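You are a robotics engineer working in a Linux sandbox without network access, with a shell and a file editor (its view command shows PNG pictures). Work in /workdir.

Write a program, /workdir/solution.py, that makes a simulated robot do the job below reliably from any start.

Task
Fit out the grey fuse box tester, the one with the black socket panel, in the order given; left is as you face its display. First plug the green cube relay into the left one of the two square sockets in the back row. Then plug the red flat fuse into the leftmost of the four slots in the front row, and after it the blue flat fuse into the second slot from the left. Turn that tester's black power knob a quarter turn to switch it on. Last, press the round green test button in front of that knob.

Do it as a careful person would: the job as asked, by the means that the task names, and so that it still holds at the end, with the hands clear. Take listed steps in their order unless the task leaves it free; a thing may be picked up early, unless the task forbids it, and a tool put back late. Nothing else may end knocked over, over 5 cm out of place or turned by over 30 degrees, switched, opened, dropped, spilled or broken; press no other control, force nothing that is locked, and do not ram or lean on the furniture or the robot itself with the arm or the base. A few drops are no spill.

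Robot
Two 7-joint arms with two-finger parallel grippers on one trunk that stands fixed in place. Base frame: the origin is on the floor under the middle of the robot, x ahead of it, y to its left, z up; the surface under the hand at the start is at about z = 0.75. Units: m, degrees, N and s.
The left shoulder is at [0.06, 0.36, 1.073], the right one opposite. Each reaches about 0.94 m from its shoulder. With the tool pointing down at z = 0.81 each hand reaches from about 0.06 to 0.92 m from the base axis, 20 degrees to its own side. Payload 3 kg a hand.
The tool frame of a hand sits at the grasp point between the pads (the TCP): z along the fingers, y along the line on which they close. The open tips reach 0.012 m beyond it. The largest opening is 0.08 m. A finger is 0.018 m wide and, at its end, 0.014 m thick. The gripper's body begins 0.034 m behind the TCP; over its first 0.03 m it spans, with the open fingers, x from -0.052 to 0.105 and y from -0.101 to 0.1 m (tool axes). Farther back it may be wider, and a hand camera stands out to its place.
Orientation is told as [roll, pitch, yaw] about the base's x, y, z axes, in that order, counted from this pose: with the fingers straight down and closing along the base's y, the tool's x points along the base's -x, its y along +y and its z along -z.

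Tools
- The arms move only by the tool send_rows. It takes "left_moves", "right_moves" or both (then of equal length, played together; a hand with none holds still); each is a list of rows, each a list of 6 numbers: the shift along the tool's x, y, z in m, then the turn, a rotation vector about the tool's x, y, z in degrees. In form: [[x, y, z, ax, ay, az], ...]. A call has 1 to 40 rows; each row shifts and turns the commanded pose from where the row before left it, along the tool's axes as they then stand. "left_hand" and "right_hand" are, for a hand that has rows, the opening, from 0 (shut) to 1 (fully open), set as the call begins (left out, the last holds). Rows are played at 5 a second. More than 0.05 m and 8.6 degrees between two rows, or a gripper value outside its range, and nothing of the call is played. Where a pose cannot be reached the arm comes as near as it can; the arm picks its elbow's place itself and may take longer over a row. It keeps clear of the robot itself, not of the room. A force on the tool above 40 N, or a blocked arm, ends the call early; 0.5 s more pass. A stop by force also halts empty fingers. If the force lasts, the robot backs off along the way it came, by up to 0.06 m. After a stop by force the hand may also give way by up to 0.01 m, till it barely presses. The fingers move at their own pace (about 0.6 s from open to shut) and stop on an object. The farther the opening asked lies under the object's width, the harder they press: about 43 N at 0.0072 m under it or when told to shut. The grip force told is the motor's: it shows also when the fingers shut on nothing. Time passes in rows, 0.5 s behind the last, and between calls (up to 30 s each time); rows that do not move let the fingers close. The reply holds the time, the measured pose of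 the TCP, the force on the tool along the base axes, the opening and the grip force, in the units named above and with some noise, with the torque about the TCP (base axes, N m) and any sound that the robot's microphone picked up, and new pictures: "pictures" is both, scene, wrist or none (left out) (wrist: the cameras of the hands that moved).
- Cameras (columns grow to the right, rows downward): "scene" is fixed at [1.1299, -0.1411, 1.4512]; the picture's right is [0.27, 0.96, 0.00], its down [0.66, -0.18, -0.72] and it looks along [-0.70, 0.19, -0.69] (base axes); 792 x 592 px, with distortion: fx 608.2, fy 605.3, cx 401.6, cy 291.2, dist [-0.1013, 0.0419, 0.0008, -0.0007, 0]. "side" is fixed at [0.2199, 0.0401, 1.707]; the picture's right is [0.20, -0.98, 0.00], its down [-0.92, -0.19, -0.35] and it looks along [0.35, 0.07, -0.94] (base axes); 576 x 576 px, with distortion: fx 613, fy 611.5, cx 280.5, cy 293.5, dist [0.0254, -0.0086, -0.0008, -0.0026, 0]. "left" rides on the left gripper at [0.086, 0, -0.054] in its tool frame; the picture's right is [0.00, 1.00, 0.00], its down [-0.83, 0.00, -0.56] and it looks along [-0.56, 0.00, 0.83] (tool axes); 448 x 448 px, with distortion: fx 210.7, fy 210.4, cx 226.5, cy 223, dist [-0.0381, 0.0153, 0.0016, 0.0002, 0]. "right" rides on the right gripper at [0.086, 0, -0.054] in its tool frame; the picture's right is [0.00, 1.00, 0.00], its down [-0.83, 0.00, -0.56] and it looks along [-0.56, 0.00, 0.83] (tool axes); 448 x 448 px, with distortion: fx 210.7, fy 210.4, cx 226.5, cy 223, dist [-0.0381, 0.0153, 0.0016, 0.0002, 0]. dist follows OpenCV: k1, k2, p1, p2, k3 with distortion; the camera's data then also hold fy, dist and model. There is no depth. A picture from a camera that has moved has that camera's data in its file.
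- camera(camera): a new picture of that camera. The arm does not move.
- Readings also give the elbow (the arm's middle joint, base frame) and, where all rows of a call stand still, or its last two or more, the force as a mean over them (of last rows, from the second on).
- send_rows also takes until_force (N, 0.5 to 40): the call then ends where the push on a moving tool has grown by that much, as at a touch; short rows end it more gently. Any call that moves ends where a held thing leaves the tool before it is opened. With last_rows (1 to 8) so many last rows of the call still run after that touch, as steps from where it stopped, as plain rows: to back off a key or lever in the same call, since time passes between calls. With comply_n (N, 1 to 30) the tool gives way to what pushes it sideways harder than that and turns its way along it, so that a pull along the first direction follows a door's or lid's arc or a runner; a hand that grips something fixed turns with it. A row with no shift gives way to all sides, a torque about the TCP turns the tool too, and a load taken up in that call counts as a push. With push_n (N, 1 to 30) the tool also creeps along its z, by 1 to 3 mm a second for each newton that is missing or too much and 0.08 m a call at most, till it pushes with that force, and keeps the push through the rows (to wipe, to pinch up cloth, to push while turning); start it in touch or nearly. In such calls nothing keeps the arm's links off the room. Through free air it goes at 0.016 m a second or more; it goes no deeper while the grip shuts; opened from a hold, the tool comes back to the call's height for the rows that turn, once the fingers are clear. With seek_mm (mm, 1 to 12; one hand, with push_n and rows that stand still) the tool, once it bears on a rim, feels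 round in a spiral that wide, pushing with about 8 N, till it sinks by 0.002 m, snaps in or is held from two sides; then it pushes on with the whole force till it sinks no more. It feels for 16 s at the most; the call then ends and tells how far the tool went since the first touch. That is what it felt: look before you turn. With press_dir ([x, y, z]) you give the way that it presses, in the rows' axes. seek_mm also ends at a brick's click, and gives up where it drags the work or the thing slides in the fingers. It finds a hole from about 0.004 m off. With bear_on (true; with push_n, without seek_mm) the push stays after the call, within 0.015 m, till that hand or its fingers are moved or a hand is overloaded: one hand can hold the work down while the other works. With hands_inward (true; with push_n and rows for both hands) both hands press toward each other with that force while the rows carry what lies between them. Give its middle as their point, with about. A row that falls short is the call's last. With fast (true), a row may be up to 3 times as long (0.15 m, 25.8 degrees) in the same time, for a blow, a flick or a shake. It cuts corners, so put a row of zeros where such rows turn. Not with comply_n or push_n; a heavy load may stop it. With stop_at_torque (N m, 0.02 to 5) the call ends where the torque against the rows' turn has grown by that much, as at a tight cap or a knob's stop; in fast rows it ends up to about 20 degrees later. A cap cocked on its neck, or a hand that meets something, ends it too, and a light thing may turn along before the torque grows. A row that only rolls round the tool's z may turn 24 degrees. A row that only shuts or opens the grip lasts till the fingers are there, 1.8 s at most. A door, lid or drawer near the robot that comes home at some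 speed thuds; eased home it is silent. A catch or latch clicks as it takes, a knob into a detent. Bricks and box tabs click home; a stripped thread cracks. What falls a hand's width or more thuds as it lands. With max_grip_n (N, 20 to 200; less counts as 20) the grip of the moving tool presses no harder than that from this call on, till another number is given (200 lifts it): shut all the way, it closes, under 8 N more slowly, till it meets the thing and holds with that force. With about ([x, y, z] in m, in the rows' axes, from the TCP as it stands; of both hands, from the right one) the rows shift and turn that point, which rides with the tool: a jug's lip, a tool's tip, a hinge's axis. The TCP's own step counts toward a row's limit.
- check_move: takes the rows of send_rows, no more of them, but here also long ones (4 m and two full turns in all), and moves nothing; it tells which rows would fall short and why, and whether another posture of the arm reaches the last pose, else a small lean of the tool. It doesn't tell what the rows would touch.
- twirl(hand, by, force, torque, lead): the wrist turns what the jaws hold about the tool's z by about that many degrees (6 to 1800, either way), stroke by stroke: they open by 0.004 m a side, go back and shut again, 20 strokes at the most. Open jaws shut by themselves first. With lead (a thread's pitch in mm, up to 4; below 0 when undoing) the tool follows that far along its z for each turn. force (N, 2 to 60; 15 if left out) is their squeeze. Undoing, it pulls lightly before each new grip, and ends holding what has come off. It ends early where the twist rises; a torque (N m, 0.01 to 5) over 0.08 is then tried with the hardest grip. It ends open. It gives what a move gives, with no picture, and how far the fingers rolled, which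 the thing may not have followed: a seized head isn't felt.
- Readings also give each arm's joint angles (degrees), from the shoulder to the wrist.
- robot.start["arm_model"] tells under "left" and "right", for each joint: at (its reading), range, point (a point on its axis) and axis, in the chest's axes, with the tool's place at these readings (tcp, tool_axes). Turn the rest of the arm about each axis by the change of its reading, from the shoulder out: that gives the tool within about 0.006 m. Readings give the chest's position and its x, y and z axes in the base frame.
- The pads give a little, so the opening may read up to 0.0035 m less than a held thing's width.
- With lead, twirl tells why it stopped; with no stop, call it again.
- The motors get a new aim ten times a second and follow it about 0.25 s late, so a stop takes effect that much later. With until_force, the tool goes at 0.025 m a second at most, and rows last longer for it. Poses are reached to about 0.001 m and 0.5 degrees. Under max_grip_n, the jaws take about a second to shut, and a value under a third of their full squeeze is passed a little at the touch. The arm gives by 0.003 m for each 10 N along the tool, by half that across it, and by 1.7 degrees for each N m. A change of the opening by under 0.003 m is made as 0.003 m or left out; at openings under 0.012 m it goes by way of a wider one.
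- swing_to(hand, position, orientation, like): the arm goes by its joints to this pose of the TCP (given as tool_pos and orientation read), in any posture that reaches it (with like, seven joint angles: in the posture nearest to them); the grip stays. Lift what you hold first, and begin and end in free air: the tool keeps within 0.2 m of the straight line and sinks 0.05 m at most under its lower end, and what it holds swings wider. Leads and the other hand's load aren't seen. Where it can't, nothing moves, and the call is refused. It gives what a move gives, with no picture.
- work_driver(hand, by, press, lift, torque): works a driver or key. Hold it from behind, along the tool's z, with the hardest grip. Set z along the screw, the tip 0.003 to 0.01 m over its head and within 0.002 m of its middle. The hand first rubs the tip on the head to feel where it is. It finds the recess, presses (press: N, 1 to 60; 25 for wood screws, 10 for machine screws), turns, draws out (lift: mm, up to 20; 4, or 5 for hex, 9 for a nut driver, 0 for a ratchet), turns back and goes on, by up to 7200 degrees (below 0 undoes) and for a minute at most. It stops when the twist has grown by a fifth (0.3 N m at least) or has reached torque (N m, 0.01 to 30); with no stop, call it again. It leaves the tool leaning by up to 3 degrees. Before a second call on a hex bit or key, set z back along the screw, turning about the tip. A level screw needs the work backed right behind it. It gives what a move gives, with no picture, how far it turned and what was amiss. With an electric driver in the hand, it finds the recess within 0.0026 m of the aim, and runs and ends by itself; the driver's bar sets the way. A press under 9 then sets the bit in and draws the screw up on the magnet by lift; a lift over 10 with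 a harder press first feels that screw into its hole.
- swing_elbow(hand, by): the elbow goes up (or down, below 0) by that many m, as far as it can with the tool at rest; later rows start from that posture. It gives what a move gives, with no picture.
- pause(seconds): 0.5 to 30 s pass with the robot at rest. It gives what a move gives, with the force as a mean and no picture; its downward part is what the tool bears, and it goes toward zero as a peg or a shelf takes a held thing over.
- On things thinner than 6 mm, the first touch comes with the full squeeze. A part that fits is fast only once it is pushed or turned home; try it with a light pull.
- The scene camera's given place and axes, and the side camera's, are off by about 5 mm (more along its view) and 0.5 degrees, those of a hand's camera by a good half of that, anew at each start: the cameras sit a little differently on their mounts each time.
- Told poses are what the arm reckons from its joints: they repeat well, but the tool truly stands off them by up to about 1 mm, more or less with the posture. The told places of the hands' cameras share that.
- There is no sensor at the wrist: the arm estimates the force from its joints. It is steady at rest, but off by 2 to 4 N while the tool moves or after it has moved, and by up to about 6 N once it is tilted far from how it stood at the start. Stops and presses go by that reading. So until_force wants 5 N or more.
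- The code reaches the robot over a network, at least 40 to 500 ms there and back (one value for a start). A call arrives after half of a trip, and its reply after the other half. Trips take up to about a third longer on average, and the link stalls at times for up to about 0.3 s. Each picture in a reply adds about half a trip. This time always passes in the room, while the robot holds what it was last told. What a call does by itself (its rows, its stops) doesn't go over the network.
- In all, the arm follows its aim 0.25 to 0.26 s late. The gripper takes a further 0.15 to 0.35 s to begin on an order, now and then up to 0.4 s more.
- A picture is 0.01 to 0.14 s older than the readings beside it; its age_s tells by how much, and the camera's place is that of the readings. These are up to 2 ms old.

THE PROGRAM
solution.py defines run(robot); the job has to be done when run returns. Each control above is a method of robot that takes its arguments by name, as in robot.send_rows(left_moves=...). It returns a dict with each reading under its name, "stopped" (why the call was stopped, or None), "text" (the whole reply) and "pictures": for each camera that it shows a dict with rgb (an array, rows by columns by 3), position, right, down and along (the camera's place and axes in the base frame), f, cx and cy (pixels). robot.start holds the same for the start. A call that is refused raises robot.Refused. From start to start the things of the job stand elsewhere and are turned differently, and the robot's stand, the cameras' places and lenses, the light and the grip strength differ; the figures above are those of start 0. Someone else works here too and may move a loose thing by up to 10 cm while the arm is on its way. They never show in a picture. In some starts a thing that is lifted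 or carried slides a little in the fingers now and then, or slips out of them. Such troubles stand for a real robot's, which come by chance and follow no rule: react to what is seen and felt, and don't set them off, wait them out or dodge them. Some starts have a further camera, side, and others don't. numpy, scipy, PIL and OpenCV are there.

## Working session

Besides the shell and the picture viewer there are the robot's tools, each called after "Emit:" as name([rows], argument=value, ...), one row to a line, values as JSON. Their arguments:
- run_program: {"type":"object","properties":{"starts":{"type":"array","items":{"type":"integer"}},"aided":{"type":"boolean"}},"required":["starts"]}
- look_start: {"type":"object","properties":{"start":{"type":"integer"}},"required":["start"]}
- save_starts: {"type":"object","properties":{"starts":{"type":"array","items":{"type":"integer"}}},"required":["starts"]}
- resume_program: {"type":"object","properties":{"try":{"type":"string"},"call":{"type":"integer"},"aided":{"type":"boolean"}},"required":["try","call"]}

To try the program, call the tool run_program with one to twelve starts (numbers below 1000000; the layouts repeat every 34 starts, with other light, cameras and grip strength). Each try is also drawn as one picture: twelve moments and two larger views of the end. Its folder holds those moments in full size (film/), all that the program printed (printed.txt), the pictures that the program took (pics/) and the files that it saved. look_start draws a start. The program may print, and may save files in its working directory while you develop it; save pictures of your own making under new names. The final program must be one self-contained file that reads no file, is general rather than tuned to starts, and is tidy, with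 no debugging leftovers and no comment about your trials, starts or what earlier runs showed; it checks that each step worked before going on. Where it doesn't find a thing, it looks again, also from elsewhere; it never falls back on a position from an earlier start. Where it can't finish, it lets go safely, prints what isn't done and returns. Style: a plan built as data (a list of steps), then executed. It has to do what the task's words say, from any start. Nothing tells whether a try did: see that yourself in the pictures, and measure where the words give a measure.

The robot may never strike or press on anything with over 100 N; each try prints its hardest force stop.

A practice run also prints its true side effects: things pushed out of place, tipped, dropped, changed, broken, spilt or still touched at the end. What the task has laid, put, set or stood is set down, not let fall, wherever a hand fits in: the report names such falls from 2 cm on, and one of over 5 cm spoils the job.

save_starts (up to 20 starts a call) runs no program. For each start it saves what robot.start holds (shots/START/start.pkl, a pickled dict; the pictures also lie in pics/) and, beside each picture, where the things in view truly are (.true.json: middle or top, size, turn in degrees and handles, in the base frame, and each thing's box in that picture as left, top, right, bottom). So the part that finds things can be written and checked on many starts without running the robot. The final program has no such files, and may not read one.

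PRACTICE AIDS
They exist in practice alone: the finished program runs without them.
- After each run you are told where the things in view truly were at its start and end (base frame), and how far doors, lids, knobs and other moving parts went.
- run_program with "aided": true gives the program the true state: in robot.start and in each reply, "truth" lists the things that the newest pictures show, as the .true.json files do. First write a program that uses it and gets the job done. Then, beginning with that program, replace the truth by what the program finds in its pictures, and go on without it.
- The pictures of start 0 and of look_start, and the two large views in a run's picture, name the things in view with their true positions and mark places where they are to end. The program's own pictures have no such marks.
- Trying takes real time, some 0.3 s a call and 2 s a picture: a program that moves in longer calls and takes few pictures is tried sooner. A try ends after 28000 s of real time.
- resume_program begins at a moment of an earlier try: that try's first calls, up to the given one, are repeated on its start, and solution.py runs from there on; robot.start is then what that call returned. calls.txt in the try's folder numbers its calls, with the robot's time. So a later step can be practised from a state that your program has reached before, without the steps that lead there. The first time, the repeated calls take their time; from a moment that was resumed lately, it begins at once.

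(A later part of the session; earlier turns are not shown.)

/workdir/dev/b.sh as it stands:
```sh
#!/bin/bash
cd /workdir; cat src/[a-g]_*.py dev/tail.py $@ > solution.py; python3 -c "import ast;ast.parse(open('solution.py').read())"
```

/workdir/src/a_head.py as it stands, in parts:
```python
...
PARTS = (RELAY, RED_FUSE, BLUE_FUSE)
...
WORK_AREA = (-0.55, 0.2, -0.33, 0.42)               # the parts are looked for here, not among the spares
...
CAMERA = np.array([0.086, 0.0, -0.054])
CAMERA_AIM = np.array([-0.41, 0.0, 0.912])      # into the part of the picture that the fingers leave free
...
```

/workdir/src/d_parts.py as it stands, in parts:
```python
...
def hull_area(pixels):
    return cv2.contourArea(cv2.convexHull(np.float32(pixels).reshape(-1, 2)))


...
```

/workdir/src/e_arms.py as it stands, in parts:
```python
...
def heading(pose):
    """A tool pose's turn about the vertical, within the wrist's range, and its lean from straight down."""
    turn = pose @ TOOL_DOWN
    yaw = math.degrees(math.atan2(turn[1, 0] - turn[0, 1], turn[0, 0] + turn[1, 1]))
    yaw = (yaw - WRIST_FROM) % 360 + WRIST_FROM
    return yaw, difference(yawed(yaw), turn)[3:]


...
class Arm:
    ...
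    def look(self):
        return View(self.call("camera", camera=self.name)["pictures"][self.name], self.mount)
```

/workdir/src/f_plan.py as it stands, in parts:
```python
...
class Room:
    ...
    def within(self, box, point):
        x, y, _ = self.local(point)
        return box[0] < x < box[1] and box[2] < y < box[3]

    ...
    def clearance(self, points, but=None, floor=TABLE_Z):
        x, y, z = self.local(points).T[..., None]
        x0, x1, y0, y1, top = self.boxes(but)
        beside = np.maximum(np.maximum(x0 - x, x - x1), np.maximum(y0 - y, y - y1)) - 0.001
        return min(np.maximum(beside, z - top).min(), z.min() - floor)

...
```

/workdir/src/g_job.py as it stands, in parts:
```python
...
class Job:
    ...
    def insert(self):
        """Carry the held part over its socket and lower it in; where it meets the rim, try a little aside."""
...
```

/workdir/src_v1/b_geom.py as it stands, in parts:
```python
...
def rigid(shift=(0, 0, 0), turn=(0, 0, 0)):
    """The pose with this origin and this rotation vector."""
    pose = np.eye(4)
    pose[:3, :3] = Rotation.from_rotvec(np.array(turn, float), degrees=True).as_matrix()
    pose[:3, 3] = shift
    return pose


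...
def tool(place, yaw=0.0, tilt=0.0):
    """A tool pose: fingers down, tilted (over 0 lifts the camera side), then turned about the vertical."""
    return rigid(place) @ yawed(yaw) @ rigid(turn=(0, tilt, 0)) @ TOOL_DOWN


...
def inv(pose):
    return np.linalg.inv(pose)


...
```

```bash
cd /workdir; grep -E 'pointer|display' runs/018_start*/out.txt | cut -c1-190 | head -60; grep -E '>>|choose|limit|short' runs/018_start12/out.txt | cut -c1-190 | head -60
```

```text
runs/018_start12/out.txt:#327 pointer 44
runs/018_start12/out.txt:#345 pointer -42
runs/018_start12/out.txt:#349 display lit 0.319 None
runs/018_start12/out.txt:#359 display lit 0.328 0.283
runs/018_start17/out.txt:#255 pointer 42
runs/018_start17/out.txt:#273 pointer -40
runs/018_start17/out.txt:#277 display lit 0.316 None
runs/018_start17/out.txt:#287 display lit 0.308 0.245
runs/018_start25/out.txt:#143 pointer 46
runs/018_start25/out.txt:#161 pointer -40
runs/018_start25/out.txt:#165 display lit 0.321 None
runs/018_start25/out.txt:#175 display lit 0.31 0.254
runs/018_start3/out.txt:#267 pointer 44
runs/018_start3/out.txt:#285 pointer -40
runs/018_start3/out.txt:#289 display lit 0.291 None
runs/018_start3/out.txt:#299 display lit 0.287 0.282
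runs/018_start5/out.txt:#142 pointer 44
runs/018_start5/out.txt:#159 pointer -34
runs/018_start5/out.txt:#164 pointer -36
runs/018_start5/out.txt:#180 pointer -36
runs/018_start5/out.txt:#185 pointer -34
runs/018_start5/out.txt:#203 pointer -36
runs/018_start5/out.txt:#208 pointer -36
runs/018_start5/out.txt:#226 pointer -36
runs/018_start5/out.txt:#231 pointer -36
runs/018_start5/out.txt:#244 pointer -12
runs/018_start5/out.txt:#262 pointer -34
runs/018_start5/out.txt:#267 pointer -36
runs/018_start5/out.txt:#285 pointer -36
runs/018_start5/out.txt:#290 pointer -36
runs/018_start5/out.txt:#308 pointer -34
runs/018_start5/out.txt:#313 pointer -36
runs/018_start5/out.txt:#331 pointer -38
runs/018_start5/out.txt:#335 display lit 0.298 None
runs/018_start5/out.txt:#351 display lit 0.293 0.309
>> done: find the tester
   #11 left hand would fall short: row 2 (row 2: the arm is stretched; short by 0.006 m and 3.0 degrees; no clear posture reaches the las
#28 choose [(-4, [0.0, -0.0]), (0, [-0.0, -0.0])] [0.0, 0.0, 8.0] 44.0 False True square
>> plug in the green relay: the left hand was stopped: stopped in row 1 (left hand): the held thing left the tool; the commanded pose is now the measured one
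   #67 right hand would fall short: row 3, 4, 5 (row 3: the arm is stretched; short by 0.026 m and 7.0 degrees; no clear posture reaches 
#166 choose [(-11, [1.0, -40.0]), (0, [0.0, 50.0])] [-6.0, 0.0, -14.0] 44.0 False False square
#188 choose [(-1, [-0.0, 50.0]), (0, [-0.0, -40.0])] [11.5, 0.0, -1.4] 44.0 True False square
>> plug in the green relay: the left hand fell short of a pose
>> plug in the green relay: the left hand fell short of a pose
>> plug in the green relay: the left hand fell short of a pose
>> plug in the green relay: the left hand fell short of a pose
>> plug in the green relay: the left hand fell short of a pose
>> plug in the green relay: the left hand fell short of a pose
>> plug in the green relay: the left hand fell short of a pose
>> plug in the green relay: the left hand fell short of a pose
>> plug in the green relay: the left hand fell short of a pose
>> plug in the green relay: the left hand was stopped: stopped in row 1 (left hand): the held thing left the tool; the commanded pose is now the measured one
#227 choose [(0, [-0.0, 50.0]), (0, [0.0, -40.0])] [-1.4, 0.0, 14.0] 44.0 True True square
#242 offer short 0.3
   #249 left hand would fall short: row 4 (row 4: the arm is stretched; short by 0.006 m and 10.0 degrees; no clear posture reaches the la
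>> done: plug in the green relay
#264 choose [(-90, [0.0, 50.0]), (0, [0.0, -40.0])] [-10.9, 0.0, 8.0] 45.0 True True square
#280 offer short -0.2
>> done: plug in the red fuse
#299 choose [(-90, [0.0, 50.0]), (0, [0.0, -40.0])] [-10.9, 0.0, 8.0] 45.0 True True square
#313 offer short 0.1
>> done: plug in the blue fuse
>> done: turn the power knob
>> done: press the test button
>> done: take the hands away
```

```bash
cd /workdir; cat > /tmp/e2.py <<'EOF'
import sys; sys.path.insert(0,'dev'); from ed import sub
sub('g','''        for yaw, tilt in looks:
            pose = tool(place, ahead + yaw, tilt) @ rigid(-CAMERA - span * CAMERA_AIM)
''','''        for farther, (yaw, tilt) in itertools.product((0, 0.05, 0.1), looks):
            pose = tool(place, ahead + yaw, tilt) @ rigid(-CAMERA - (span + farther) * CAMERA_AIM)
''')
sub('g','''        def hidden(look):
            ray = tool((0, 0, 0), *look)[:3, :3] @ CAMERA_AIM
            return self.room.clearance(place - (0, 0, 0.008) - np.outer(np.arange(0.03, 0.15, 0.005), ray), part) < 0
''','''        def ray(look):
            return (self.room.tester @ tool((0, 0, 0), *look))[:3, :3] @ CAMERA_AIM

        def hidden(look):
            line = place - (0, 0, 0.008) - np.outer(np.arange(0.03, 0.15, 0.005), ray(look))
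            return self.room.clearance(line, part) < 0
''')
sub('g','''            yaw = heading(inv(self.room.tester) @ self.arm.pose)[0]
            looks = [look for look in looks if abs(look[0] - yaw) > 40]
''','''            looks = [look for look in looks if ray(look) @ self.arm.pose[:3, :3] @ CAMERA_AIM < 0.94]
''')
sub('g','''                if self.room.within(WORK_AREA, place) and 0.25 < size < 2:
                    solid = cv2.contourArea(contour) / hull_area(contour)
                    far = np.linalg.norm(place - self.room.places[part][:3, 3]) if part in self.room.places else 0
                    found.append((abs(math.log(size / 0.9)) + 2 * (1 - solid) + 0.03 * age + far, place))
''','''                if self.room.within(WORK_AREA, place) and not self.room.within(BEHIND, place) and 0.25 < size < 2:
                    solid = cv2.contourArea(contour) / hull_area(contour)
                    far = np.linalg.norm(place - self.room.places[part][:3, 3]) if part in self.room.places else 0
                    in_vain = sum(np.linalg.norm((place - p)[:2]) < 0.025 for p in self.not_at[part])
                    found.append((abs(math.log(size / 0.9)) + 2 * (1 - solid) + 0.03 * age + far + in_vain, place))
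''')
sub('a','''CLUTTER_Z =''','''BEHIND = (0.075, 1.0, -0.271, 0.071)                # nor on or behind the tower, with its lights
CLUTTER_Z =''')
sub('g','''        self.load = None
        self.blocked = []       # tool''','''        self.not_at = {part: [] for part in PARTS}      # places where a close look did not show it
        self.load = None
        self.blocked = []       # tool''')
sub('g','''                    return found
            self.looks =''','''                    return found
                self.not_at[part].append(fresh[0])
            self.looks =''')
EOF
python3 /tmp/e2.py; dev/b.sh; sed -n 1,40p dev/t1.py; grep -E 'examine' runs/018_start12/out.txt | cut -c1-190 | head -30
```

```text
import sys,pickle,json,time
exec(''.join(open('src/'+f).read() for f in('a_head.py','b_geom.py','c_view.py')))
np.set_printoptions(precision=1,suppress=True,linewidth=200)
for s in range(40):
    st=pickle.load(open(f'shots/{s}/start.pkl','rb'))
    S=[t['top'] for c in st['pictures'] for t in json.load(open(f'shots/{s}/pics/000_{c}.true.json'))['things'] if 'horn' in t['name']][0]
    out=[];t0=time.time()
    for c,p in st['pictures'].items():
        sc,T=spot_tester(View(p),0.79)
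        out.append('%s %.2f %s'%(c[:2],sc,np.round(difference(rigid(S),T)[[0,1,5]]*[1000,1000,1]).astype(int)))
    print(s,' | '.join(out),'%.1f'%(time.time()-t0))
#27 examine green relay [0.503, 0.229, 0.765] ('[0.5029, 0.227, 0.7719] z-axis [-0.0, 0.0, 1.0] y-yaw 85.7', True, 'err [-0.1, 0.0, -0.1] yaw 87.0 tilt 0')
#48 examine green relay [0.503, 0.227, 0.76] None
#67 examine green relay [0.87, -0.113, 0.765] None
#73 examine green relay [0.754, 0.019, 0.803] None
#81 examine green relay [0.643, -0.2, 0.803] None
#107 examine green relay [0.728, 0.018, 0.803] None
#111 examine green relay [0.748, -0.005, 0.803] None
#119 examine green relay [0.644, -0.209, 0.803] None
#131 examine green relay [0.808, 0.091, 0.766] None
#165 examine green relay [0.729, 0.018, 0.803] ('[0.74, 0.0108, 0.8172] z-axis [0.0, 0.02, -1.0] y-yaw -100.5', False, 'err [3.0, -0.3, 3.2] yaw 78.0 tilt 90')
#187 examine green relay [0.453, 0.131, 0.764] ('[0.453, 0.1304, 0.7647] z-axis [0.0, -0.0, -1.0] y-yaw -91.3', True, 'err [0.0, 0.4, 0.7] yaw 90.0 tilt 180')
#226 examine green relay [0.452, 0.13, 0.761] ('[0.4508, 0.1305, 0.7647] z-axis [1.0, -0.01, 0.0] y-yaw 89.6', True, 'err [-0.2, 0.5, 0.7] yaw 91.0 tilt 90')
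#253 examine green relay [0.722, 0.01, 0.812] seated
#263 examine red fuse [0.459, 0.003, 0.756] ('[0.4496, -0.0226, 0.7552] z-axis [-0.0, -1.0, 0.0] y-yaw -0.1', True, 'err [-0.4, 0.4, 1.2] yaw -180.0 tilt 90')
#290 examine red fuse [0.645, 0.038, 0.813] seated
#298 examine blue fuse [0.447, -0.133, 0.756] ('[0.4498, -0.1429, 0.7552] z-axis [-0.0, -1.0, 0.0] y-yaw -0.2', True, 'err [-0.2, 0.1, 1.2] yaw -180.0 tilt 90')
#323 examine blue fuse [0.645, -0.017, 0.813] seated
```

Emit:
run_program(starts=[1,2,4,6,7,8,9,11], aided=true)

```text
start 1: the program ran to its end; ended at 267 s after 199 calls; force stops 0; side effects: none; picture: runs/019_start1/film.png
truly, at the start (base frame, m): cube relay middle [0.747, 0.165, 0.768], turned -177.0 degrees; fuse box tester horn relay socket top [0.772, 0.06, 0.79], turned -90.0 degrees; flat-pin fuse middle [0.5, 0.033, 0.754], turned 180.0 degrees; fuse box tester ten-amp slot top [0.695, 0.088, 0.79], turned -90.0 degrees; flat-pin fuse middle [0.5, -0.087, 0.754], turned 180.0 degrees; fuse box tester fifteen-amp slot top [0.695, 0.033, 0.79], turned -90.0 degrees; fuse box tester power switch middle [0.79, -0.165, 0.793], turned to 0.0 degrees (shut 0.0, open 90.0); fuse box tester test button middle [0.695, -0.165, 0.786], slid to -0.0 (shut 0.0, open 0.005); flat-pin fuse middle [0.755, -0.286, 0.754], turned -74.0 degrees; wire bundle middle [0.67, -0.43, 0.758], turned 179.0 degrees; flat-pin fuse middle [0.754, -0.348, 0.754], turned -104.0 degrees; flat-pin fuse middle [0.805, -0.302, 0.754], turned -106.0 degrees; wire bundle middle [0.67, -0.48, 0.758], turned -179.0 degrees; flat-pin fuse middle [0.804, -0.338, 0.754], turned -76.0 degrees
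truly, at the end (base frame, m): cube relay middle [0.773, 0.06, 0.808], turned -180.0 degrees; fuse box tester horn relay socket top [0.772, 0.06, 0.79], turned -90.0 degrees; flat-pin fuse middle [0.693, 0.088, 0.807], turned -90.0 degrees; fuse box tester ten-amp slot top [0.695, 0.088, 0.79], turned -90.0 degrees; flat-pin fuse middle [0.693, 0.032, 0.807], turned -90.0 degrees; fuse box tester fifteen-amp slot top [0.695, 0.033, 0.79], turned -90.0 degrees; fuse box tester power switch middle [0.79, -0.165, 0.793], turned to 90.0 degrees (shut 0.0, open 90.0); fuse box tester test button middle [0.695, -0.165, 0.786], slid to -0.0 (shut 0.0, open 0.005); taping machine winding ring middle [0.56, -0.701, 0.834], turned to -0.0 degrees (shut 0.0, open 360.0); taping machine hood middle [0.561, -0.751, 0.873], turned to -0.0 degrees (shut 0.0, open 85.0); taping machine carriage middle [0.616, -0.701, 0.825], slid to 0.0 (shut 0.0, open 0.098); continuity tester test button middle [0.695, 0.535, 0.791], slid to -0.0 (shut 0.0, open 0.005); wire bundle middle [0.67, -0.48, 0.758], turned -179.0 degrees; wire bundle middle [0.67, -0.43, 0.758], turned 179.0 degrees; wire bundle middle [0.67, -0.53, 0.758], turned -179.0 degrees; continuity tester probe clamp middle [0.752, 0.715, 0.885], turned to 80.0 degrees (shut 0.0, open 80.0)
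truly, parts that move: fuse box tester power switch turns from 0 (shut) to 90 (open) degrees: 0 at the start, 0 to 90 on the way, 90 at the end; fuse box tester test button slides from 0 (shut) to 5 (open) mm: -0 at the start, -0 to 5 on the way, -0 at the end; fuse box tester fifteen-amp contact slides from 0 (shut) to 2 (open) mm: -0 at the start, -0 to 2 on the way, 2 at the end; fuse box tester twenty-amp contact slides from 0 (shut) to 2 (open) mm: -0 at the start, -0 to -0 on the way, -0 at the end; fuse box tester ten-amp contact slides from 0 (shut) to 2 (open) mm: -0 at the start, -0 to 2 on the way, 2 at the end; fuse box tester thirty-amp contact slides from 0 (shut) to 2 (open) mm: -0 at the start, -0 to -0 on the way, -0 at the end; continuity tester power switch turns from 0 (shut) to 90 (open) degrees: 0 at the start, 0 to 0 on the way, 0 at the end; continuity tester test button slides from 0 (shut) to 5 (open) mm: -0 at the start, -0 to -0 on the way, -0 at the end

start 2: the program ran to its end; ended at 253 s after 196 calls; force stops 0; side effects: none; picture: runs/019_start2/film.png
truly, at the start (base frame, m): cube relay middle [0.6, 0.385, 0.768], turned -176.0 degrees; fuse box tester horn relay socket top [0.722, 0.11, 0.79], turned -90.0 degrees; flat-pin fuse middle [0.45, 0.083, 0.754], turned -180.0 degrees; fuse box tester ten-amp slot top [0.645, 0.138, 0.79], turned -90.0 degrees; flat-pin fuse middle [0.45, -0.037, 0.754], turned -180.0 degrees; fuse box tester fifteen-amp slot top [0.645, 0.083, 0.79], turned -90.0 degrees; fuse box tester power switch middle [0.74, -0.115, 0.793], turned to 0.0 degrees (shut 0.0, open 90.0); fuse box tester test button middle [0.645, -0.115, 0.786], slid to -0.0 (shut 0.0, open 0.005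); fuse box tester ten-amp contact middle [0.645, 0.138, 0.791], slid to -0.0 (shut 0.0, open 0.002); fuse box tester fifteen-amp contact middle [0.645, 0.083, 0.791], slid to -0.0 (shut 0.0, open 0.002); fuse box tester thirty-amp contact middle [0.645, -0.027, 0.791], slid to -0.0 (shut 0.0, open 0.002); fuse box tester twenty-amp contact middle [0.645, 0.028, 0.791], slid to -0.0 (shut 0.0, open 0.002); continuity tester test button middle [0.645, 0.585, 0.791], slid to -0.0 (shut 0.0, open 0.005); flat-pin fuse middle [0.705, -0.236, 0.754], turned -74.0 degrees; wire bundle middle [0.62, -0.38, 0.758], turned 179.0 degrees; flat-pin fuse middle [0.705, -0.298, 0.754], turned -103.0 degrees
truly, at the end (base frame, m): cube relay middle [0.722, 0.11, 0.808], turned 180.0 degrees; fuse box tester horn relay socket top [0.722, 0.11, 0.79], turned -90.0 degrees; flat-pin fuse middle [0.646, 0.138, 0.807], turned -90.0 degrees; fuse box tester ten-amp slot top [0.645, 0.138, 0.79], turned -90.0 degrees; flat-pin fuse middle [0.647, 0.083, 0.807], turned -90.0 degrees; fuse box tester fifteen-amp slot top [0.645, 0.083, 0.79], turned -90.0 degrees; fuse box tester power switch middle [0.74, -0.115, 0.793], turned to 90.0 degrees (shut 0.0, open 90.0); fuse box tester test button middle [0.645, -0.115, 0.786], slid to -0.0 (shut 0.0, open 0.005); taping machine winding ring middle [0.51, -0.651, 0.834], turned to -0.0 degrees (shut 0.0, open 360.0); taping machine hood middle [0.511, -0.701, 0.873], turned to -0.0 degrees (shut 0.0, open 85.0); taping machine carriage middle [0.566, -0.651, 0.825], slid to 0.0 (shut 0.0, open 0.098); wire bundle middle [0.62, -0.48, 0.758], turned -179.0 degrees; continuity tester test button middle [0.645, 0.585, 0.791], slid to -0.0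 (shut 0.0, open 0.005); wire bundle middle [0.62, -0.43, 0.758], turned -179.0 degrees; wire bundle middle [0.62, -0.38, 0.758], turned 179.0 degrees; continuity tester power switch middle [0.74, 0.585, 0.798], turned to 0.0 degrees (shut 0.0, open 90.0)
truly, parts that move: fuse box tester power switch turns from 0 (shut) to 90 (open) degrees: 0 at the start, 0 to 90 on the way, 90 at the end; fuse box tester test button slides from 0 (shut) to 5 (open) mm: -0 at the start, -0 to 5 on the way, -0 at the end; fuse box tester ten-amp contact slides from 0 (shut) to 2 (open) mm: -0 at the start, -0 to 2 on the way, 2 at the end; fuse box tester fifteen-amp contact slides from 0 (shut) to 2 (open) mm: -0 at the start, -0 to 2 on the way, 2 at the end; fuse box tester thirty-amp contact slides from 0 (shut) to 2 (open) mm: -0 at the start, -0 to -0 on the way, -0 at the end; fuse box tester twenty-amp contact slides from 0 (shut) to 2 (open) mm: -0 at the start, -0 to -0 on the way, -0 at the end; continuity tester test button slides from 0 (shut) to 5 (open) mm: -0 at the start, -0 to -0 on the way, -0 at the end; taping machine hood turns from 0 (shut) to 85 (open) degrees: -0 at the start, -0 to -0 on the way, -0 at the end

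start 4: the program ran to its end; ended at 457 s after 273 calls; force stops 0; side effects: none; picture: runs/019_start4/film.png
truly, at the start (base frame, m): cube relay middle [0.735, 0.166, 0.768], turned -114.0 degrees; fuse box tester horn relay socket top [0.722, 0.06, 0.79], turned -90.0 degrees; flat-pin fuse middle [0.45, 0.033, 0.754], turned -180.0 degrees; fuse box tester ten-amp slot top [0.645, 0.088, 0.79], turned -90.0 degrees; flat-pin fuse middle [0.45, -0.087, 0.754], turned -180.0 degrees; fuse box tester fifteen-amp slot top [0.645, 0.033, 0.79], turned -90.0 degrees; fuse box tester power switch middle [0.74, -0.165, 0.793], turned to 0.0 degrees (shut 0.0, open 90.0); fuse box tester test button middle [0.645, -0.165, 0.786], slid to -0.0 (shut 0.0, open 0.005); flat-pin fuse middle [0.705, -0.286, 0.754], turned -74.0 degrees
truly, at the end (base frame, m): cube relay middle [0.723, 0.059, 0.808], turned 90.0 degrees; fuse box tester horn relay socket top [0.722, 0.06, 0.79], turned -90.0 degrees; flat-pin fuse middle [0.647, 0.088, 0.807], turned -90.0 degrees; fuse box tester ten-amp slot top [0.645, 0.088, 0.79], turned -90.0 degrees; flat-pin fuse middle [0.643, 0.033, 0.807], turned -90.0 degrees; fuse box tester fifteen-amp slot top [0.645, 0.033, 0.79], turned -90.0 degrees; fuse box tester power switch middle [0.74, -0.165, 0.793], turned to 90.0 degrees (shut 0.0, open 90.0); fuse box tester test button middle [0.645, -0.165, 0.786], slid to -0.0 (shut 0.0, open 0.005); taping machine winding ring middle [0.51, -0.701, 0.834], turned to -0.0 degrees (shut 0.0, open 360.0); taping machine hood middle [0.511, -0.751, 0.873], turned to -0.0 degrees (shut 0.0, open 85.0); continuity tester test button middle [0.645, 0.535, 0.791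], slid to -0.0 (shut 0.0, open 0.005); taping machine carriage middle [0.566, -0.701, 0.825], slid to 0.0 (shut 0.0, open 0.098); wire bundle middle [0.62, -0.48, 0.758], turned -179.0 degrees; wire bundle middle [0.62, -0.43, 0.758], turned 179.0 degrees; wire bundle middle [0.62, -0.53, 0.758], turned -179.0 degrees; continuity tester probe clamp middle [0.702, 0.715, 0.885], turned to 80.0 degrees (shut 0.0, open 80.0)
truly, parts that move: fuse box tester power switch turns from 0 (shut) to 90 (open) degrees: 0 at the start, 0 to 90 on the way, 90 at the end; fuse box tester test button slides from 0 (shut) to 5 (open) mm: -0 at the start, -0 to 5 on the way, -0 at the end; taping machine hood turns from 0 (shut) to 85 (open) degrees: -0 at the start, -0 to -0 on the way, -0 at the end; taping machine carriage slides from 0 (shut) to 98 (open) mm: 0 at the start, 0 to 0 on the way, 0 at the end; fuse box tester fifteen-amp contact slides from 0 (shut) to 2 (open) mm: -0 at the start, -0 to 2 on the way, 2 at the end; fuse box tester twenty-amp contact slides from 0 (shut) to 2 (open) mm: -0 at the start, -0 to -0 on the way, -0 at the end; fuse box tester ten-amp contact slides from 0 (shut) to 2 (open) mm: -0 at the start, -0 to 2 on the way, 2 at the end; fuse box tester thirty-amp contact slides from 0 (shut) to 2 (open) mm: -0 at the start, -0 to -0 on the way, -0 at the end

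start 6: the program ran to its end; ended at 353 s after 245 calls; force stops 1, the hardest at 40 N; side effects: none; picture: runs/019_start6/film.png
truly, at the start (base frame, m): cube relay middle [0.688, 0.222, 0.768], turned 29.0 degrees; fuse box tester horn relay socket top [0.722, 0.11, 0.79], turned -90.0 degrees; flat-pin fuse middle [0.45, 0.083, 0.754], turned 180.0 degrees; fuse box tester ten-amp slot top [0.645, 0.138, 0.79], turned -90.0 degrees; flat-pin fuse middle [0.45, -0.037, 0.754], turned 180.0 degrees; fuse box tester fifteen-amp slot top [0.645, 0.083, 0.79], turned -90.0 degrees; fuse box tester power switch middle [0.74, -0.115, 0.793], turned to 0.0 degrees (shut 0.0, open 90.0); fuse box tester test button middle [0.645, -0.115, 0.786], slid to -0.0 (shut 0.0, open 0.005); flat-pin fuse middle [0.705, -0.236, 0.754], turned -74.0 degrees; wire bundle middle [0.62, -0.38, 0.758], turned 179.0 degrees; flat-pin fuse middle [0.704, -0.298, 0.754], turned -104.0 degrees; flat-pin fuse middle [0.755, -0.252, 0.754], turned -106.0 degrees; flat-pin fuse middle [0.754, -0.288, 0.754], turned -76.0 degrees; wire bundle middle [0.62, -0.43, 0.758], turned -179.0 degrees
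truly, at the end (base frame, m): cube relay middle [0.722, 0.11, 0.808], turned 0.0 degrees; fuse box tester horn relay socket top [0.722, 0.11, 0.79], turned -90.0 degrees; flat-pin fuse middle [0.647, 0.139, 0.807], turned -90.0 degrees; fuse box tester ten-amp slot top [0.645, 0.138, 0.79], turned -90.0 degrees; flat-pin fuse middle [0.647, 0.081, 0.807], turned 90.0 degrees; fuse box tester fifteen-amp slot top [0.645, 0.083, 0.79], turned -90.0 degrees; fuse box tester power switch middle [0.74, -0.115, 0.793], turned to 90.0 degrees (shut 0.0, open 90.0); fuse box tester test button middle [0.645, -0.115, 0.786], slid to -0.0 (shut 0.0, open 0.005); taping machine winding ring middle [0.51, -0.651, 0.834], turned to -0.0 degrees (shut 0.0, open 360.0); taping machine hood middle [0.511, -0.701, 0.873], turned to -0.0 degrees (shut 0.0, open 85.0); taping machine carriage middle [0.566, -0.651, 0.825], slid to 0.0 (shut 0.0, open 0.098); wire bundle middle [0.62, -0.48, 0.758], turned -179.0 degrees; wire bundle middle [0.62, -0.43, 0.758], turned -179.0 degrees; continuity tester test button middle [0.645, 0.585, 0.791], slid to -0.0 (shut 0.0, open 0.005); wire bundle middle [0.62, -0.38, 0.758], turned 179.0 degrees; continuity tester probe clamp middle [0.702, 0.765, 0.885], turned to 80.0 degrees (shut 0.0, open 80.0)
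truly, parts that move: fuse box tester power switch turns from 0 (shut) to 90 (open) degrees: 0 at the start, 0 to 90 on the way, 90 at the end; fuse box tester test button slides from 0 (shut) to 5 (open) mm: -0 at the start, -0 to 5 on the way, -0 at the end; taping machine winding ring turns from 0 (shut) to 360 (open) degrees: -0 at the start, -0 to -0 on the way, -0 at the end; taping machine hood turns from 0 (shut) to 85 (open) degrees: -0 at the start, -0 to -0 on the way, -0 at the end; taping machine carriage slides from 0 (shut) to 98 (open) mm: 0 at the start, 0 to 0 on the way, 0 at the end; fuse box tester fifteen-amp contact slides from 0 (shut) to 2 (open) mm: -0 at the start, -0 to 2 on the way, 2 at the end; fuse box tester twenty-amp contact slides from 0 (shut) to 2 (open) mm: -0 at the start, -0 to -0 on the way, -0 at the end; fuse box tester ten-amp contact slides from 0 (shut) to 2 (open) mm: -0 at the start, -0 to 2 on the way, 2 at the end

start 7: the program ran to its end; ended at 255 s after 198 calls; force stops 0; side effects: none; picture: runs/019_start7/film.png
truly, at the start (base frame, m): cube relay middle [0.611, 0.196, 0.768], turned 100.0 degrees; fuse box tester horn relay socket top [0.722, 0.06, 0.79], turned -90.0 degrees; flat-pin fuse middle [0.45, 0.033, 0.754], turned 180.0 degrees; fuse box tester ten-amp slot top [0.645, 0.088, 0.79], turned -90.0 degrees; flat-pin fuse middle [0.45, -0.087, 0.754], turned 180.0 degrees; fuse box tester fifteen-amp slot top [0.645, 0.033, 0.79], turned -90.0 degrees; fuse box tester power switch middle [0.74, -0.165, 0.793], turned to 0.0 degrees (shut 0.0, open 90.0); fuse box tester test button middle [0.645, -0.165, 0.786], slid to -0.0 (shut 0.0, open 0.005); flat-pin fuse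 middle [0.705, -0.286, 0.754], turned -74.0 degrees; wire bundle middle [0.62, -0.43, 0.758], turned 179.0 degrees; flat-pin fuse middle [0.704, -0.348, 0.754], turned -104.0 degrees; flat-pin fuse middle [0.755, -0.302, 0.754], turned -106.0 degrees; flat-pin fuse middle [0.754, -0.338, 0.754], turned -76.0 degrees; wire bundle middle [0.62, -0.48, 0.758], turned -179.0 degrees; wire bundle middle [0.62, -0.53, 0.758], turned -179.0 degrees; cube relay middle [0.85, -0.292, 0.768], turned -179.0 degrees
truly, at the end (base frame, m): cube relay middle [0.722, 0.06, 0.808], turned 90.0 degrees; fuse box tester horn relay socket top [0.722, 0.06, 0.79], turned -90.0 degrees; flat-pin fuse middle [0.647, 0.089, 0.807], turned -90.0 degrees; fuse box tester ten-amp slot top [0.645, 0.088, 0.79], turned -90.0 degrees; flat-pin fuse middle [0.643, 0.034, 0.807], turned -90.0 degrees; fuse box tester fifteen-amp slot top [0.645, 0.033, 0.79], turned -90.0 degrees; fuse box tester power switch middle [0.74, -0.165, 0.793], turned to 90.0 degrees (shut 0.0, open 90.0); fuse box tester test button middle [0.645, -0.165, 0.786], slid to -0.0 (shut 0.0, open 0.005); taping machine winding ring middle [0.51, -0.701, 0.834], turned to -0.0 degrees (shut 0.0, open 360.0); taping machine hood middle [0.511, -0.751, 0.873], turned to -0.0 degrees (shut 0.0, open 85.0); continuity tester test button middle [0.645, 0.535, 0.791], slid to -0.0 (shut 0.0, open 0.005); taping machine carriage middle [0.566, -0.701, 0.825], slid to 0.0 (shut 0.0, open 0.098); wire bundle middle [0.62, -0.48, 0.758], turned -179.0 degrees; wire bundle middle [0.62, -0.43, 0.758], turned 179.0 degrees; wire bundle middle [0.62, -0.53, 0.758], turned -179.0 degrees; continuity tester power switch middle [0.74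, 0.535, 0.798], turned to 0.0 degrees (shut 0.0, open 90.0)
truly, parts that move: fuse box tester power switch turns from 0 (shut) to 90 (open) degrees: 0 at the start, 0 to 90 on the way, 90 at the end; fuse box tester test button slides from 0 (shut) to 5 (open) mm: -0 at the start, -0 to 5 on the way, -0 at the end; taping machine hood turns from 0 (shut) to 85 (open) degrees: -0 at the start, -0 to -0 on the way, -0 at the end; fuse box tester twenty-amp contact slides from 0 (shut) to 2 (open) mm: -0 at the start, -0 to -0 on the way, -0 at the end; fuse box tester fifteen-amp contact slides from 0 (shut) to 2 (open) mm: -0 at the start, -0 to 2 on the way, 2 at the end; fuse box tester ten-amp contact slides from 0 (shut) to 2 (open) mm: -0 at the start, -0 to 2 on the way, 2 at the end; fuse box tester thirty-amp contact slides from 0 (shut) to 2 (open) mm: -0 at the start, -0 to -0 on the way, -0 at the end; continuity tester test button slides from 0 (shut) to 5 (open) mm: -0 at the start, -0 to -0 on the way, -0 at the end

start 8: the program ran to its end; ended at 272 s after 208 calls; force stops 0; side effects: none; picture: runs/019_start8/film.png
truly, at the start (base frame, m): cube relay middle [0.647, 0.101, 0.768], turned -3.0 degrees; fuse box tester horn relay socket top [0.772, 0.01, 0.79], turned -90.0 degrees; flat-pin fuse middle [0.5, -0.017, 0.754], turned -180.0 degrees; fuse box tester ten-amp slot top [0.695, 0.038, 0.79], turned -90.0 degrees; flat-pin fuse middle [0.5, -0.137, 0.754], turned -180.0 degrees; fuse box tester fifteen-amp slot top [0.695, -0.017, 0.79], turned -90.0 degrees; fuse box tester power switch middle [0.79, -0.215, 0.793], turned to 0.0 degrees (shut 0.0, open 90.0); fuse box tester test button middle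 [0.695, -0.215, 0.786], slid to -0.0 (shut 0.0, open 0.005); fuse box tester thirty-amp contact middle [0.695, -0.127, 0.791], slid to -0.0 (shut 0.0, open 0.002); flat-pin fuse middle [0.755, -0.336, 0.754], turned -74.0 degrees
truly, at the end (base frame, m): cube relay middle [0.773, 0.01, 0.808], turned -90.0 degrees; fuse box tester horn relay socket top [0.772, 0.01, 0.79], turned -90.0 degrees; flat-pin fuse middle [0.697, 0.038, 0.807], turned -90.0 degrees; fuse box tester ten-amp slot top [0.695, 0.038, 0.79], turned -90.0 degrees; flat-pin fuse middle [0.693, -0.017, 0.807], turned -90.0 degrees; fuse box tester fifteen-amp slot top [0.695, -0.017, 0.79], turned -90.0 degrees; fuse box tester power switch middle [0.79, -0.215, 0.793], turned to 90.0 degrees (shut 0.0, open 90.0); fuse box tester test button middle [0.695, -0.215, 0.786], slid to -0.0 (shut 0.0, open 0.005); continuity tester test button middle [0.695, 0.485, 0.791], slid to -0.0 (shut 0.0, open 0.005); taping machine winding ring middle [0.56, -0.751, 0.834], turned to -0.0 degrees (shut 0.0, open 360.0); wire bundle middle [0.67, -0.48, 0.758], turned 179.0 degrees; wire bundle middle [0.67, -0.53, 0.758], turned -179.0 degrees; taping machine hood middle [0.561, -0.801, 0.873], turned to -0.0 degrees (shut 0.0, open 85.0); wire bundle middle [0.67, -0.58, 0.758], turned -179.0 degrees; taping machine carriage middle [0.616, -0.751, 0.825], slid to 0.0 (shut 0.0, open 0.098)
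truly, parts that move: fuse box tester power switch turns from 0 (shut) to 90 (open) degrees: 0 at the start, 0 to 90 on the way, 90 at the end; fuse box tester test button slides from 0 (shut) to 5 (open) mm: -0 at the start, -0 to 5 on the way, -0 at the end; fuse box tester thirty-amp contact slides from 0 (shut) to 2 (open) mm: -0 at the start, -0 to -0 on the way, -0 at the end; taping machine hood turns from 0 (shut) to 85 (open) degrees: -0 at the start, -0 to -0 on the way, -0 at the end; taping machine carriage slides from 0 (shut) to 98 (open) mm: 0 at the start, 0 to 0 on the way, 0 at the end; fuse box tester fifteen-amp contact slides from 0 (shut) to 2 (open) mm: -0 at the start, -0 to 2 on the way, 2 at the end; fuse box tester twenty-amp contact slides from 0 (shut) to 2 (open) mm: -0 at the start, -0 to -0 on the way, -0 at the end; fuse box tester ten-amp contact slides from 0 (shut) to 2 (open) mm: -0 at the start, -0 to 2 on the way, 2 at the end

start 9: the program ran to its end; ended at 268 s after 181 calls; force stops 0; side effects: none; picture: runs/019_start9/film.png
truly, at the start (base frame, m): cube relay middle [0.43, 0.225, 0.768], turned 6.0 degrees; fuse box tester horn relay socket top [0.722, 0.11, 0.79], turned -90.0 degrees; flat-pin fuse middle [0.45, 0.083, 0.754], turned -180.0 degrees; fuse box tester ten-amp slot top [0.645, 0.138, 0.79], turned -90.0 degrees; flat-pin fuse middle [0.45, -0.037, 0.754], turned -180.0 degrees; fuse box tester fifteen-amp slot top [0.645, 0.083, 0.79], turned -90.0 degrees; fuse box tester power switch middle [0.74, -0.115, 0.793], turned to 0.0 degrees (shut 0.0, open 90.0); fuse box tester test button middle [0.645, -0.115, 0.786], slid to -0.0 (shut 0.0, open 0.005); fuse box tester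 thirty-amp contact middle [0.645, -0.027, 0.791], slid to -0.0 (shut 0.0, open 0.002); flat-pin fuse middle [0.705, -0.236, 0.754], turned -74.0 degrees; flat-pin fuse middle [0.705, -0.298, 0.754], turned -103.0 degrees; fuse box tester ten-amp contact middle [0.645, 0.138, 0.791], slid to -0.0 (shut 0.0, open 0.002); fuse box tester twenty-amp contact middle [0.645, 0.028, 0.791], slid to -0.0 (shut 0.0, open 0.002); flat-pin fuse middle [0.755, -0.251, 0.754], turned -106.0 degrees; wire bundle middle [0.62, -0.38, 0.758], turned 179.0 degrees; flat-pin fuse middle [0.754, -0.288, 0.754], turned -76.0 degrees
truly, at the end (base frame, m): cube relay middle [0.723, 0.109, 0.808], turned 0.0 degrees; fuse box tester horn relay socket top [0.722, 0.11, 0.79], turned -90.0 degrees; flat-pin fuse middle [0.646, 0.138, 0.807], turned -90.0 degrees; fuse box tester ten-amp slot top [0.645, 0.138, 0.79], turned -90.0 degrees; flat-pin fuse middle [0.647, 0.083, 0.807], turned -90.0 degrees; fuse box tester fifteen-amp slot top [0.645, 0.083, 0.79], turned -90.0 degrees; fuse box tester power switch middle [0.74, -0.115, 0.793], turned to 90.0 degrees (shut 0.0, open 90.0); fuse box tester test button middle [0.645, -0.115, 0.786], slid to -0.0 (shut 0.0, open 0.005); taping machine winding ring middle [0.51, -0.651, 0.834], turned to -0.0 degrees (shut 0.0, open 360.0); taping machine hood middle [0.511, -0.701, 0.873], turned to -0.0 degrees (shut 0.0, open 85.0); taping machine carriage middle [0.566, -0.651, 0.825], slid to 0.0 (shut 0.0, open 0.098); continuity tester test button middle [0.645, 0.585, 0.791], slid to -0.0 (shut 0.0, open 0.005); wire bundle middle [0.62, -0.48, 0.758], turned -179.0 degrees; wire bundle middle [0.62, -0.43, 0.758], turned -179.0 degrees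; wire bundle middle [0.62, -0.38, 0.758], turned 179.0 degrees; continuity tester probe clamp middle [0.702, 0.765, 0.885], turned to 80.0 degrees (shut 0.0, open 80.0)
truly, parts that move: fuse box tester power switch turns from 0 (shut) to 90 (open) degrees: 0 at the start, 0 to 90 on the way, 90 at the end; fuse box tester test button slides from 0 (shut) to 5 (open) mm: -0 at the start, -0 to 5 on the way, -0 at the end; fuse box tester thirty-amp contact slides from 0 (shut) to 2 (open) mm: -0 at the start, -0 to -0 on the way, -0 at the end; fuse box tester ten-amp contact slides from 0 (shut) to 2 (open) mm: -0 at the start, -0 to 2 on the way, 2 at the end; fuse box tester twenty-amp contact slides from 0 (shut) to 2 (open) mm: -0 at the start, -0 to -0 on the way, -0 at the end; fuse box tester fifteen-amp contact slides from 0 (shut) to 2 (open) mm: -0 at the start, -0 to 2 on the way, 2 at the end; continuity tester test button slides from 0 (shut) to 5 (open) mm: -0 at the start, -0 to -0 on the way, -0 at the end; continuity tester power switch turns from 0 (shut) to 90 (open) degrees: 0 at the start, 0 to 0 on the way, 0 at the end

start 11: the program ran to its end; ended at 267 s after 184 calls; force stops 0; side effects: none; picture: runs/019_start11/film.png
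truly, at the start (base frame, m): cube relay middle [0.604, 0.137, 0.768], turned -133.0 degrees; fuse box tester horn relay socket top [0.772, 0.01, 0.79], turned -90.0 degrees; flat-pin fuse middle [0.5, -0.017, 0.754], turned -180.0 degrees; fuse box tester ten-amp slot top [0.695, 0.038, 0.79], turned -90.0 degrees; flat-pin fuse middle [0.5, -0.137, 0.754], turned -180.0 degrees; fuse box tester fifteen-amp slot top [0.695, -0.017, 0.79], turned -90.0 degrees; fuse box tester power switch middle [0.79, -0.215, 0.793], turned to 0.0 degrees (shut 0.0, open 90.0); fuse box tester test button middle [0.695, -0.215, 0.786], slid to -0.0 (shut 0.0, open 0.005); wire bundle middle [0.67, -0.48, 0.758], turned 179.0 degrees; fuse box tester thirty-amp contact middle [0.695, -0.127, 0.791], slid to -0.0 (shut 0.0, open 0.002); flat-pin fuse middle [0.755, -0.336, 0.754], turned -74.0 degrees; wire bundle middle [0.67, -0.53, 0.758], turned -179.0 degrees; flat-pin fuse middle [0.755, -0.398, 0.754], turned -103.0 degrees; wire bundle middle [0.67, -0.58, 0.758], turned -179.0 degrees
truly, at the end (base frame, m): cube relay middle [0.772, 0.01, 0.808], turned -177.0 degrees; fuse box tester horn relay socket top [0.772, 0.01, 0.79], turned -90.0 degrees; flat-pin fuse middle [0.697, 0.038, 0.807], turned -90.0 degrees; fuse box tester ten-amp slot top [0.695, 0.038, 0.79], turned -90.0 degrees; flat-pin fuse middle [0.693, -0.017, 0.807], turned -90.0 degrees; fuse box tester fifteen-amp slot top [0.695, -0.017, 0.79], turned -90.0 degrees; fuse box tester power switch middle [0.79, -0.215, 0.793], turned to 90.0 degrees (shut 0.0, open 90.0); fuse box tester test button middle [0.695, -0.215, 0.786], slid to -0.0 (shut 0.0, open 0.005); continuity tester test button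 middle [0.695, 0.485, 0.791], slid to -0.0 (shut 0.0, open 0.005); taping machine winding ring middle [0.56, -0.751, 0.834], turned to -0.0 degrees (shut 0.0, open 360.0); wire bundle middle [0.67, -0.48, 0.758], turned 179.0 degrees; wire bundle middle [0.67, -0.53, 0.758], turned -179.0 degrees; taping machine hood middle [0.561, -0.801, 0.873], turned to -0.0 degrees (shut 0.0, open 85.0); continuity tester probe clamp middle [0.752, 0.665, 0.885], turned to 80.0 degrees (shut 0.0, open 80.0); wire bundle middle [0.67, -0.58, 0.758], turned -179.0 degrees; taping machine carriage middle [0.616, -0.751, 0.825], slid to 0.0 (shut 0.0, open 0.098)
truly, parts that move: fuse box tester power switch turns from 0 (shut) to 90 (open) degrees: 0 at the start, 0 to 90 on the way, 90 at the end; fuse box tester test button slides from 0 (shut) to 5 (open) mm: -0 at the start, -0 to 5 on the way, -0 at the end; fuse box tester thirty-amp contact slides from 0 (shut) to 2 (open) mm: -0 at the start, -0 to -0 on the way, -0 at the end; taping machine hood turns from 0 (shut) to 85 (open) degrees: -0 at the start, -0 to -0 on the way, -0 at the end; taping machine carriage slides from 0 (shut) to 98 (open) mm: 0 at the start, 0 to 0 on the way, 0 at the end; fuse box tester fifteen-amp contact slides from 0 (shut) to 2 (open) mm: -0 at the start, -0 to 2 on the way, 2 at the end; fuse box tester twenty-amp contact slides from 0 (shut) to 2 (open) mm: -0 at the start, -0 to -0 on the way, -0 at the end; fuse box tester ten-amp contact slides from 0 (shut) to 2 (open) mm: -0 at the start, -0 to 2 on the way, 2 at the end
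```

```bash
cd /workdir; for s in 1 2 4 6 7 8 9 11; do echo "== $s"; grep -E '>>|limit|load slid|offer|pointer|None' runs/019_start$s/out.txt | grep -v -E 'done:|display' | cut -c1-170; done
```

```text
== 1
>> plug in the green relay: the green relay is no longer where it was
#56 load slid [0.0, 0.0, 1.1] now err [-0.3, 0.3, 0.9] yaw -180.0 tilt 0
#59 offer short 0.7
#111 load slid [-0.0, 0.5, -0.5] now err [-0.2, 0.1, 0.4] yaw -90.0 tilt 1
#114 offer short -0.5
#146 load slid [-0.0, 0.5, 0.5] now err [0.4, -0.1, 0.7] yaw -90.0 tilt 0
#149 offer short 0.4
#163 pointer 44
#180 pointer -46
== 2
>> plug in the green relay: the green relay is no longer where it was
#55 load slid [0.1, 1.0, 1.1] now err [-0.2, 1.7, 0.7] yaw -180.0 tilt 1
#58 offer short 0.7
#108 load slid [-0.0, -0.0, -0.0] now err [-0.1, 0.3, 0.3] yaw -91.0 tilt 1
#111 offer short -0.3
#142 load slid [-0.0, -0.0, 0.5] now err [0.0, -0.1, 0.9] yaw -90.0 tilt 0
#145 offer short 0.4
#159 pointer 44
#177 pointer -44
== 4
>> plug in the green relay: the green relay is no longer where it was
#131 load slid [-0.0, 0.9, 0.0] now err [-0.3, 0.9, 1.1] yaw 90.0 tilt 1
#134 offer short 0.4
>> plug in the green relay: the green relay is still not in its socket
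#184 load slid [0.0, 0.0, -0.0] now err [0.8, -0.9, -0.4] yaw -90.0 tilt 0
#187 offer short -0.1
#220 load slid [-0.0, 0.0, 0.0] now err [0.4, -0.8, 0.5] yaw -90.0 tilt 0
#223 offer short 0.1
#237 pointer 44
#254 pointer -44
== 6
#40 load slid [0.0, 0.5, 0.5] now err [0.4, 1.2, -0.6] yaw 0.0 tilt 0
#43 offer short 0.2
   #91 t117 r [0.4498, 0.0686, 0.7648] [0.3, 1.1, -2.0] 0.0354 stopped in row 1 (right hand): the force on the tool passed its limit at 40 N (the readings are from after 
>> plug in the red fuse: the right hand was stopped: stopped in row 1 (right hand): the force on the tool passed its limit at 40 N (the readings are from after the stop);
#115 load slid [0.0, -0.5, 0.5] now err [-0.1, -0.0, 1.1] yaw -90.0 tilt 1
>> plug in the red fuse: the right hand was stopped: stopped in row 1 (right hand): the held thing left the tool; the commanded pose is now the measured one
>> plug in the red fuse: the right hand was stopped: stopped in row 1 (right hand): the held thing left the tool; the commanded pose is now the measured one
>> plug in the blue fuse: the right hand was stopped: stopped in row 30 (right hand): the held thing left the tool; the commanded pose is now the measured one
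#191 load slid [0.5, 1.3, -1.2] now err [-0.3, 1.4, -0.8] yaw 89.0 tilt 1
#194 offer short -1.1
#208 pointer 46
#226 pointer -44
== 7
>> plug in the green relay: the green relay is no longer where it was
#55 load slid [-0.0, -0.0, 0.0] now err [0.5, 0.8, 1.0] yaw 90.0 tilt 1
#58 offer short -0.5
#109 load slid [0.0, 0.0, -0.0] now err [1.0, -0.1, -0.0] yaw -91.0 tilt 1
#112 offer short 0.2
#145 load slid [-0.0, -0.5, 1.0] now err [-0.1, -1.2, 1.2] yaw -90.0 tilt 1
#147 offer short 0.6
#161 pointer 44
#179 pointer -44
== 8
>> plug in the green relay: the left hand was stopped: stopped in row 4 (left hand): the held thing left the tool; the commanded pose is now the measured one
#64 load slid [0.0, 0.0, 0.6] now err [-0.6, 0.2, 0.4] yaw -90.0 tilt 0
#67 offer short 0.6
#118 load slid [0.0, -0.0, 1.0] now err [-0.8, -0.2, 1.2] yaw -90.0 tilt 1
#121 offer short 0.7
#154 load slid [0.0, 0.0, 0.0] now err [0.2, 0.3, 0.1] yaw -90.0 tilt 1
#157 offer short -0.0
#171 pointer 46
#189 pointer -46
== 9
#39 load slid [0.0, 0.5, 0.5] now err [-0.1, 0.4, 0.9] yaw 0.0 tilt 0
#42 offer short 0.0
#92 load slid [0.0, 0.5, 0.5] now err [-0.1, 0.2, 0.5] yaw -90.0 tilt 0
#95 offer short 0.5
#127 load slid [-0.0, 0.0, 0.5] now err [-0.4, 0.4, 0.9] yaw -91.0 tilt 0
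#130 offer short 0.4
#144 pointer 44
#162 pointer -44
== 11
#40 load slid [0.1, 0.5, 1.2] now err [-0.1, 0.9, 0.9] yaw 179.0 tilt 0
#43 offer short 0.7
#94 load slid [0.0, 0.0, 0.0] now err [-0.3, -0.4, 0.5] yaw -90.0 tilt 0
#97 offer short -0.1
#130 load slid [0.0, -0.5, 0.5] now err [0.4, -1.3, 0.8] yaw -90.0 tilt 1
#133 offer short 0.4
#147 pointer 44
#165 pointer -46
```

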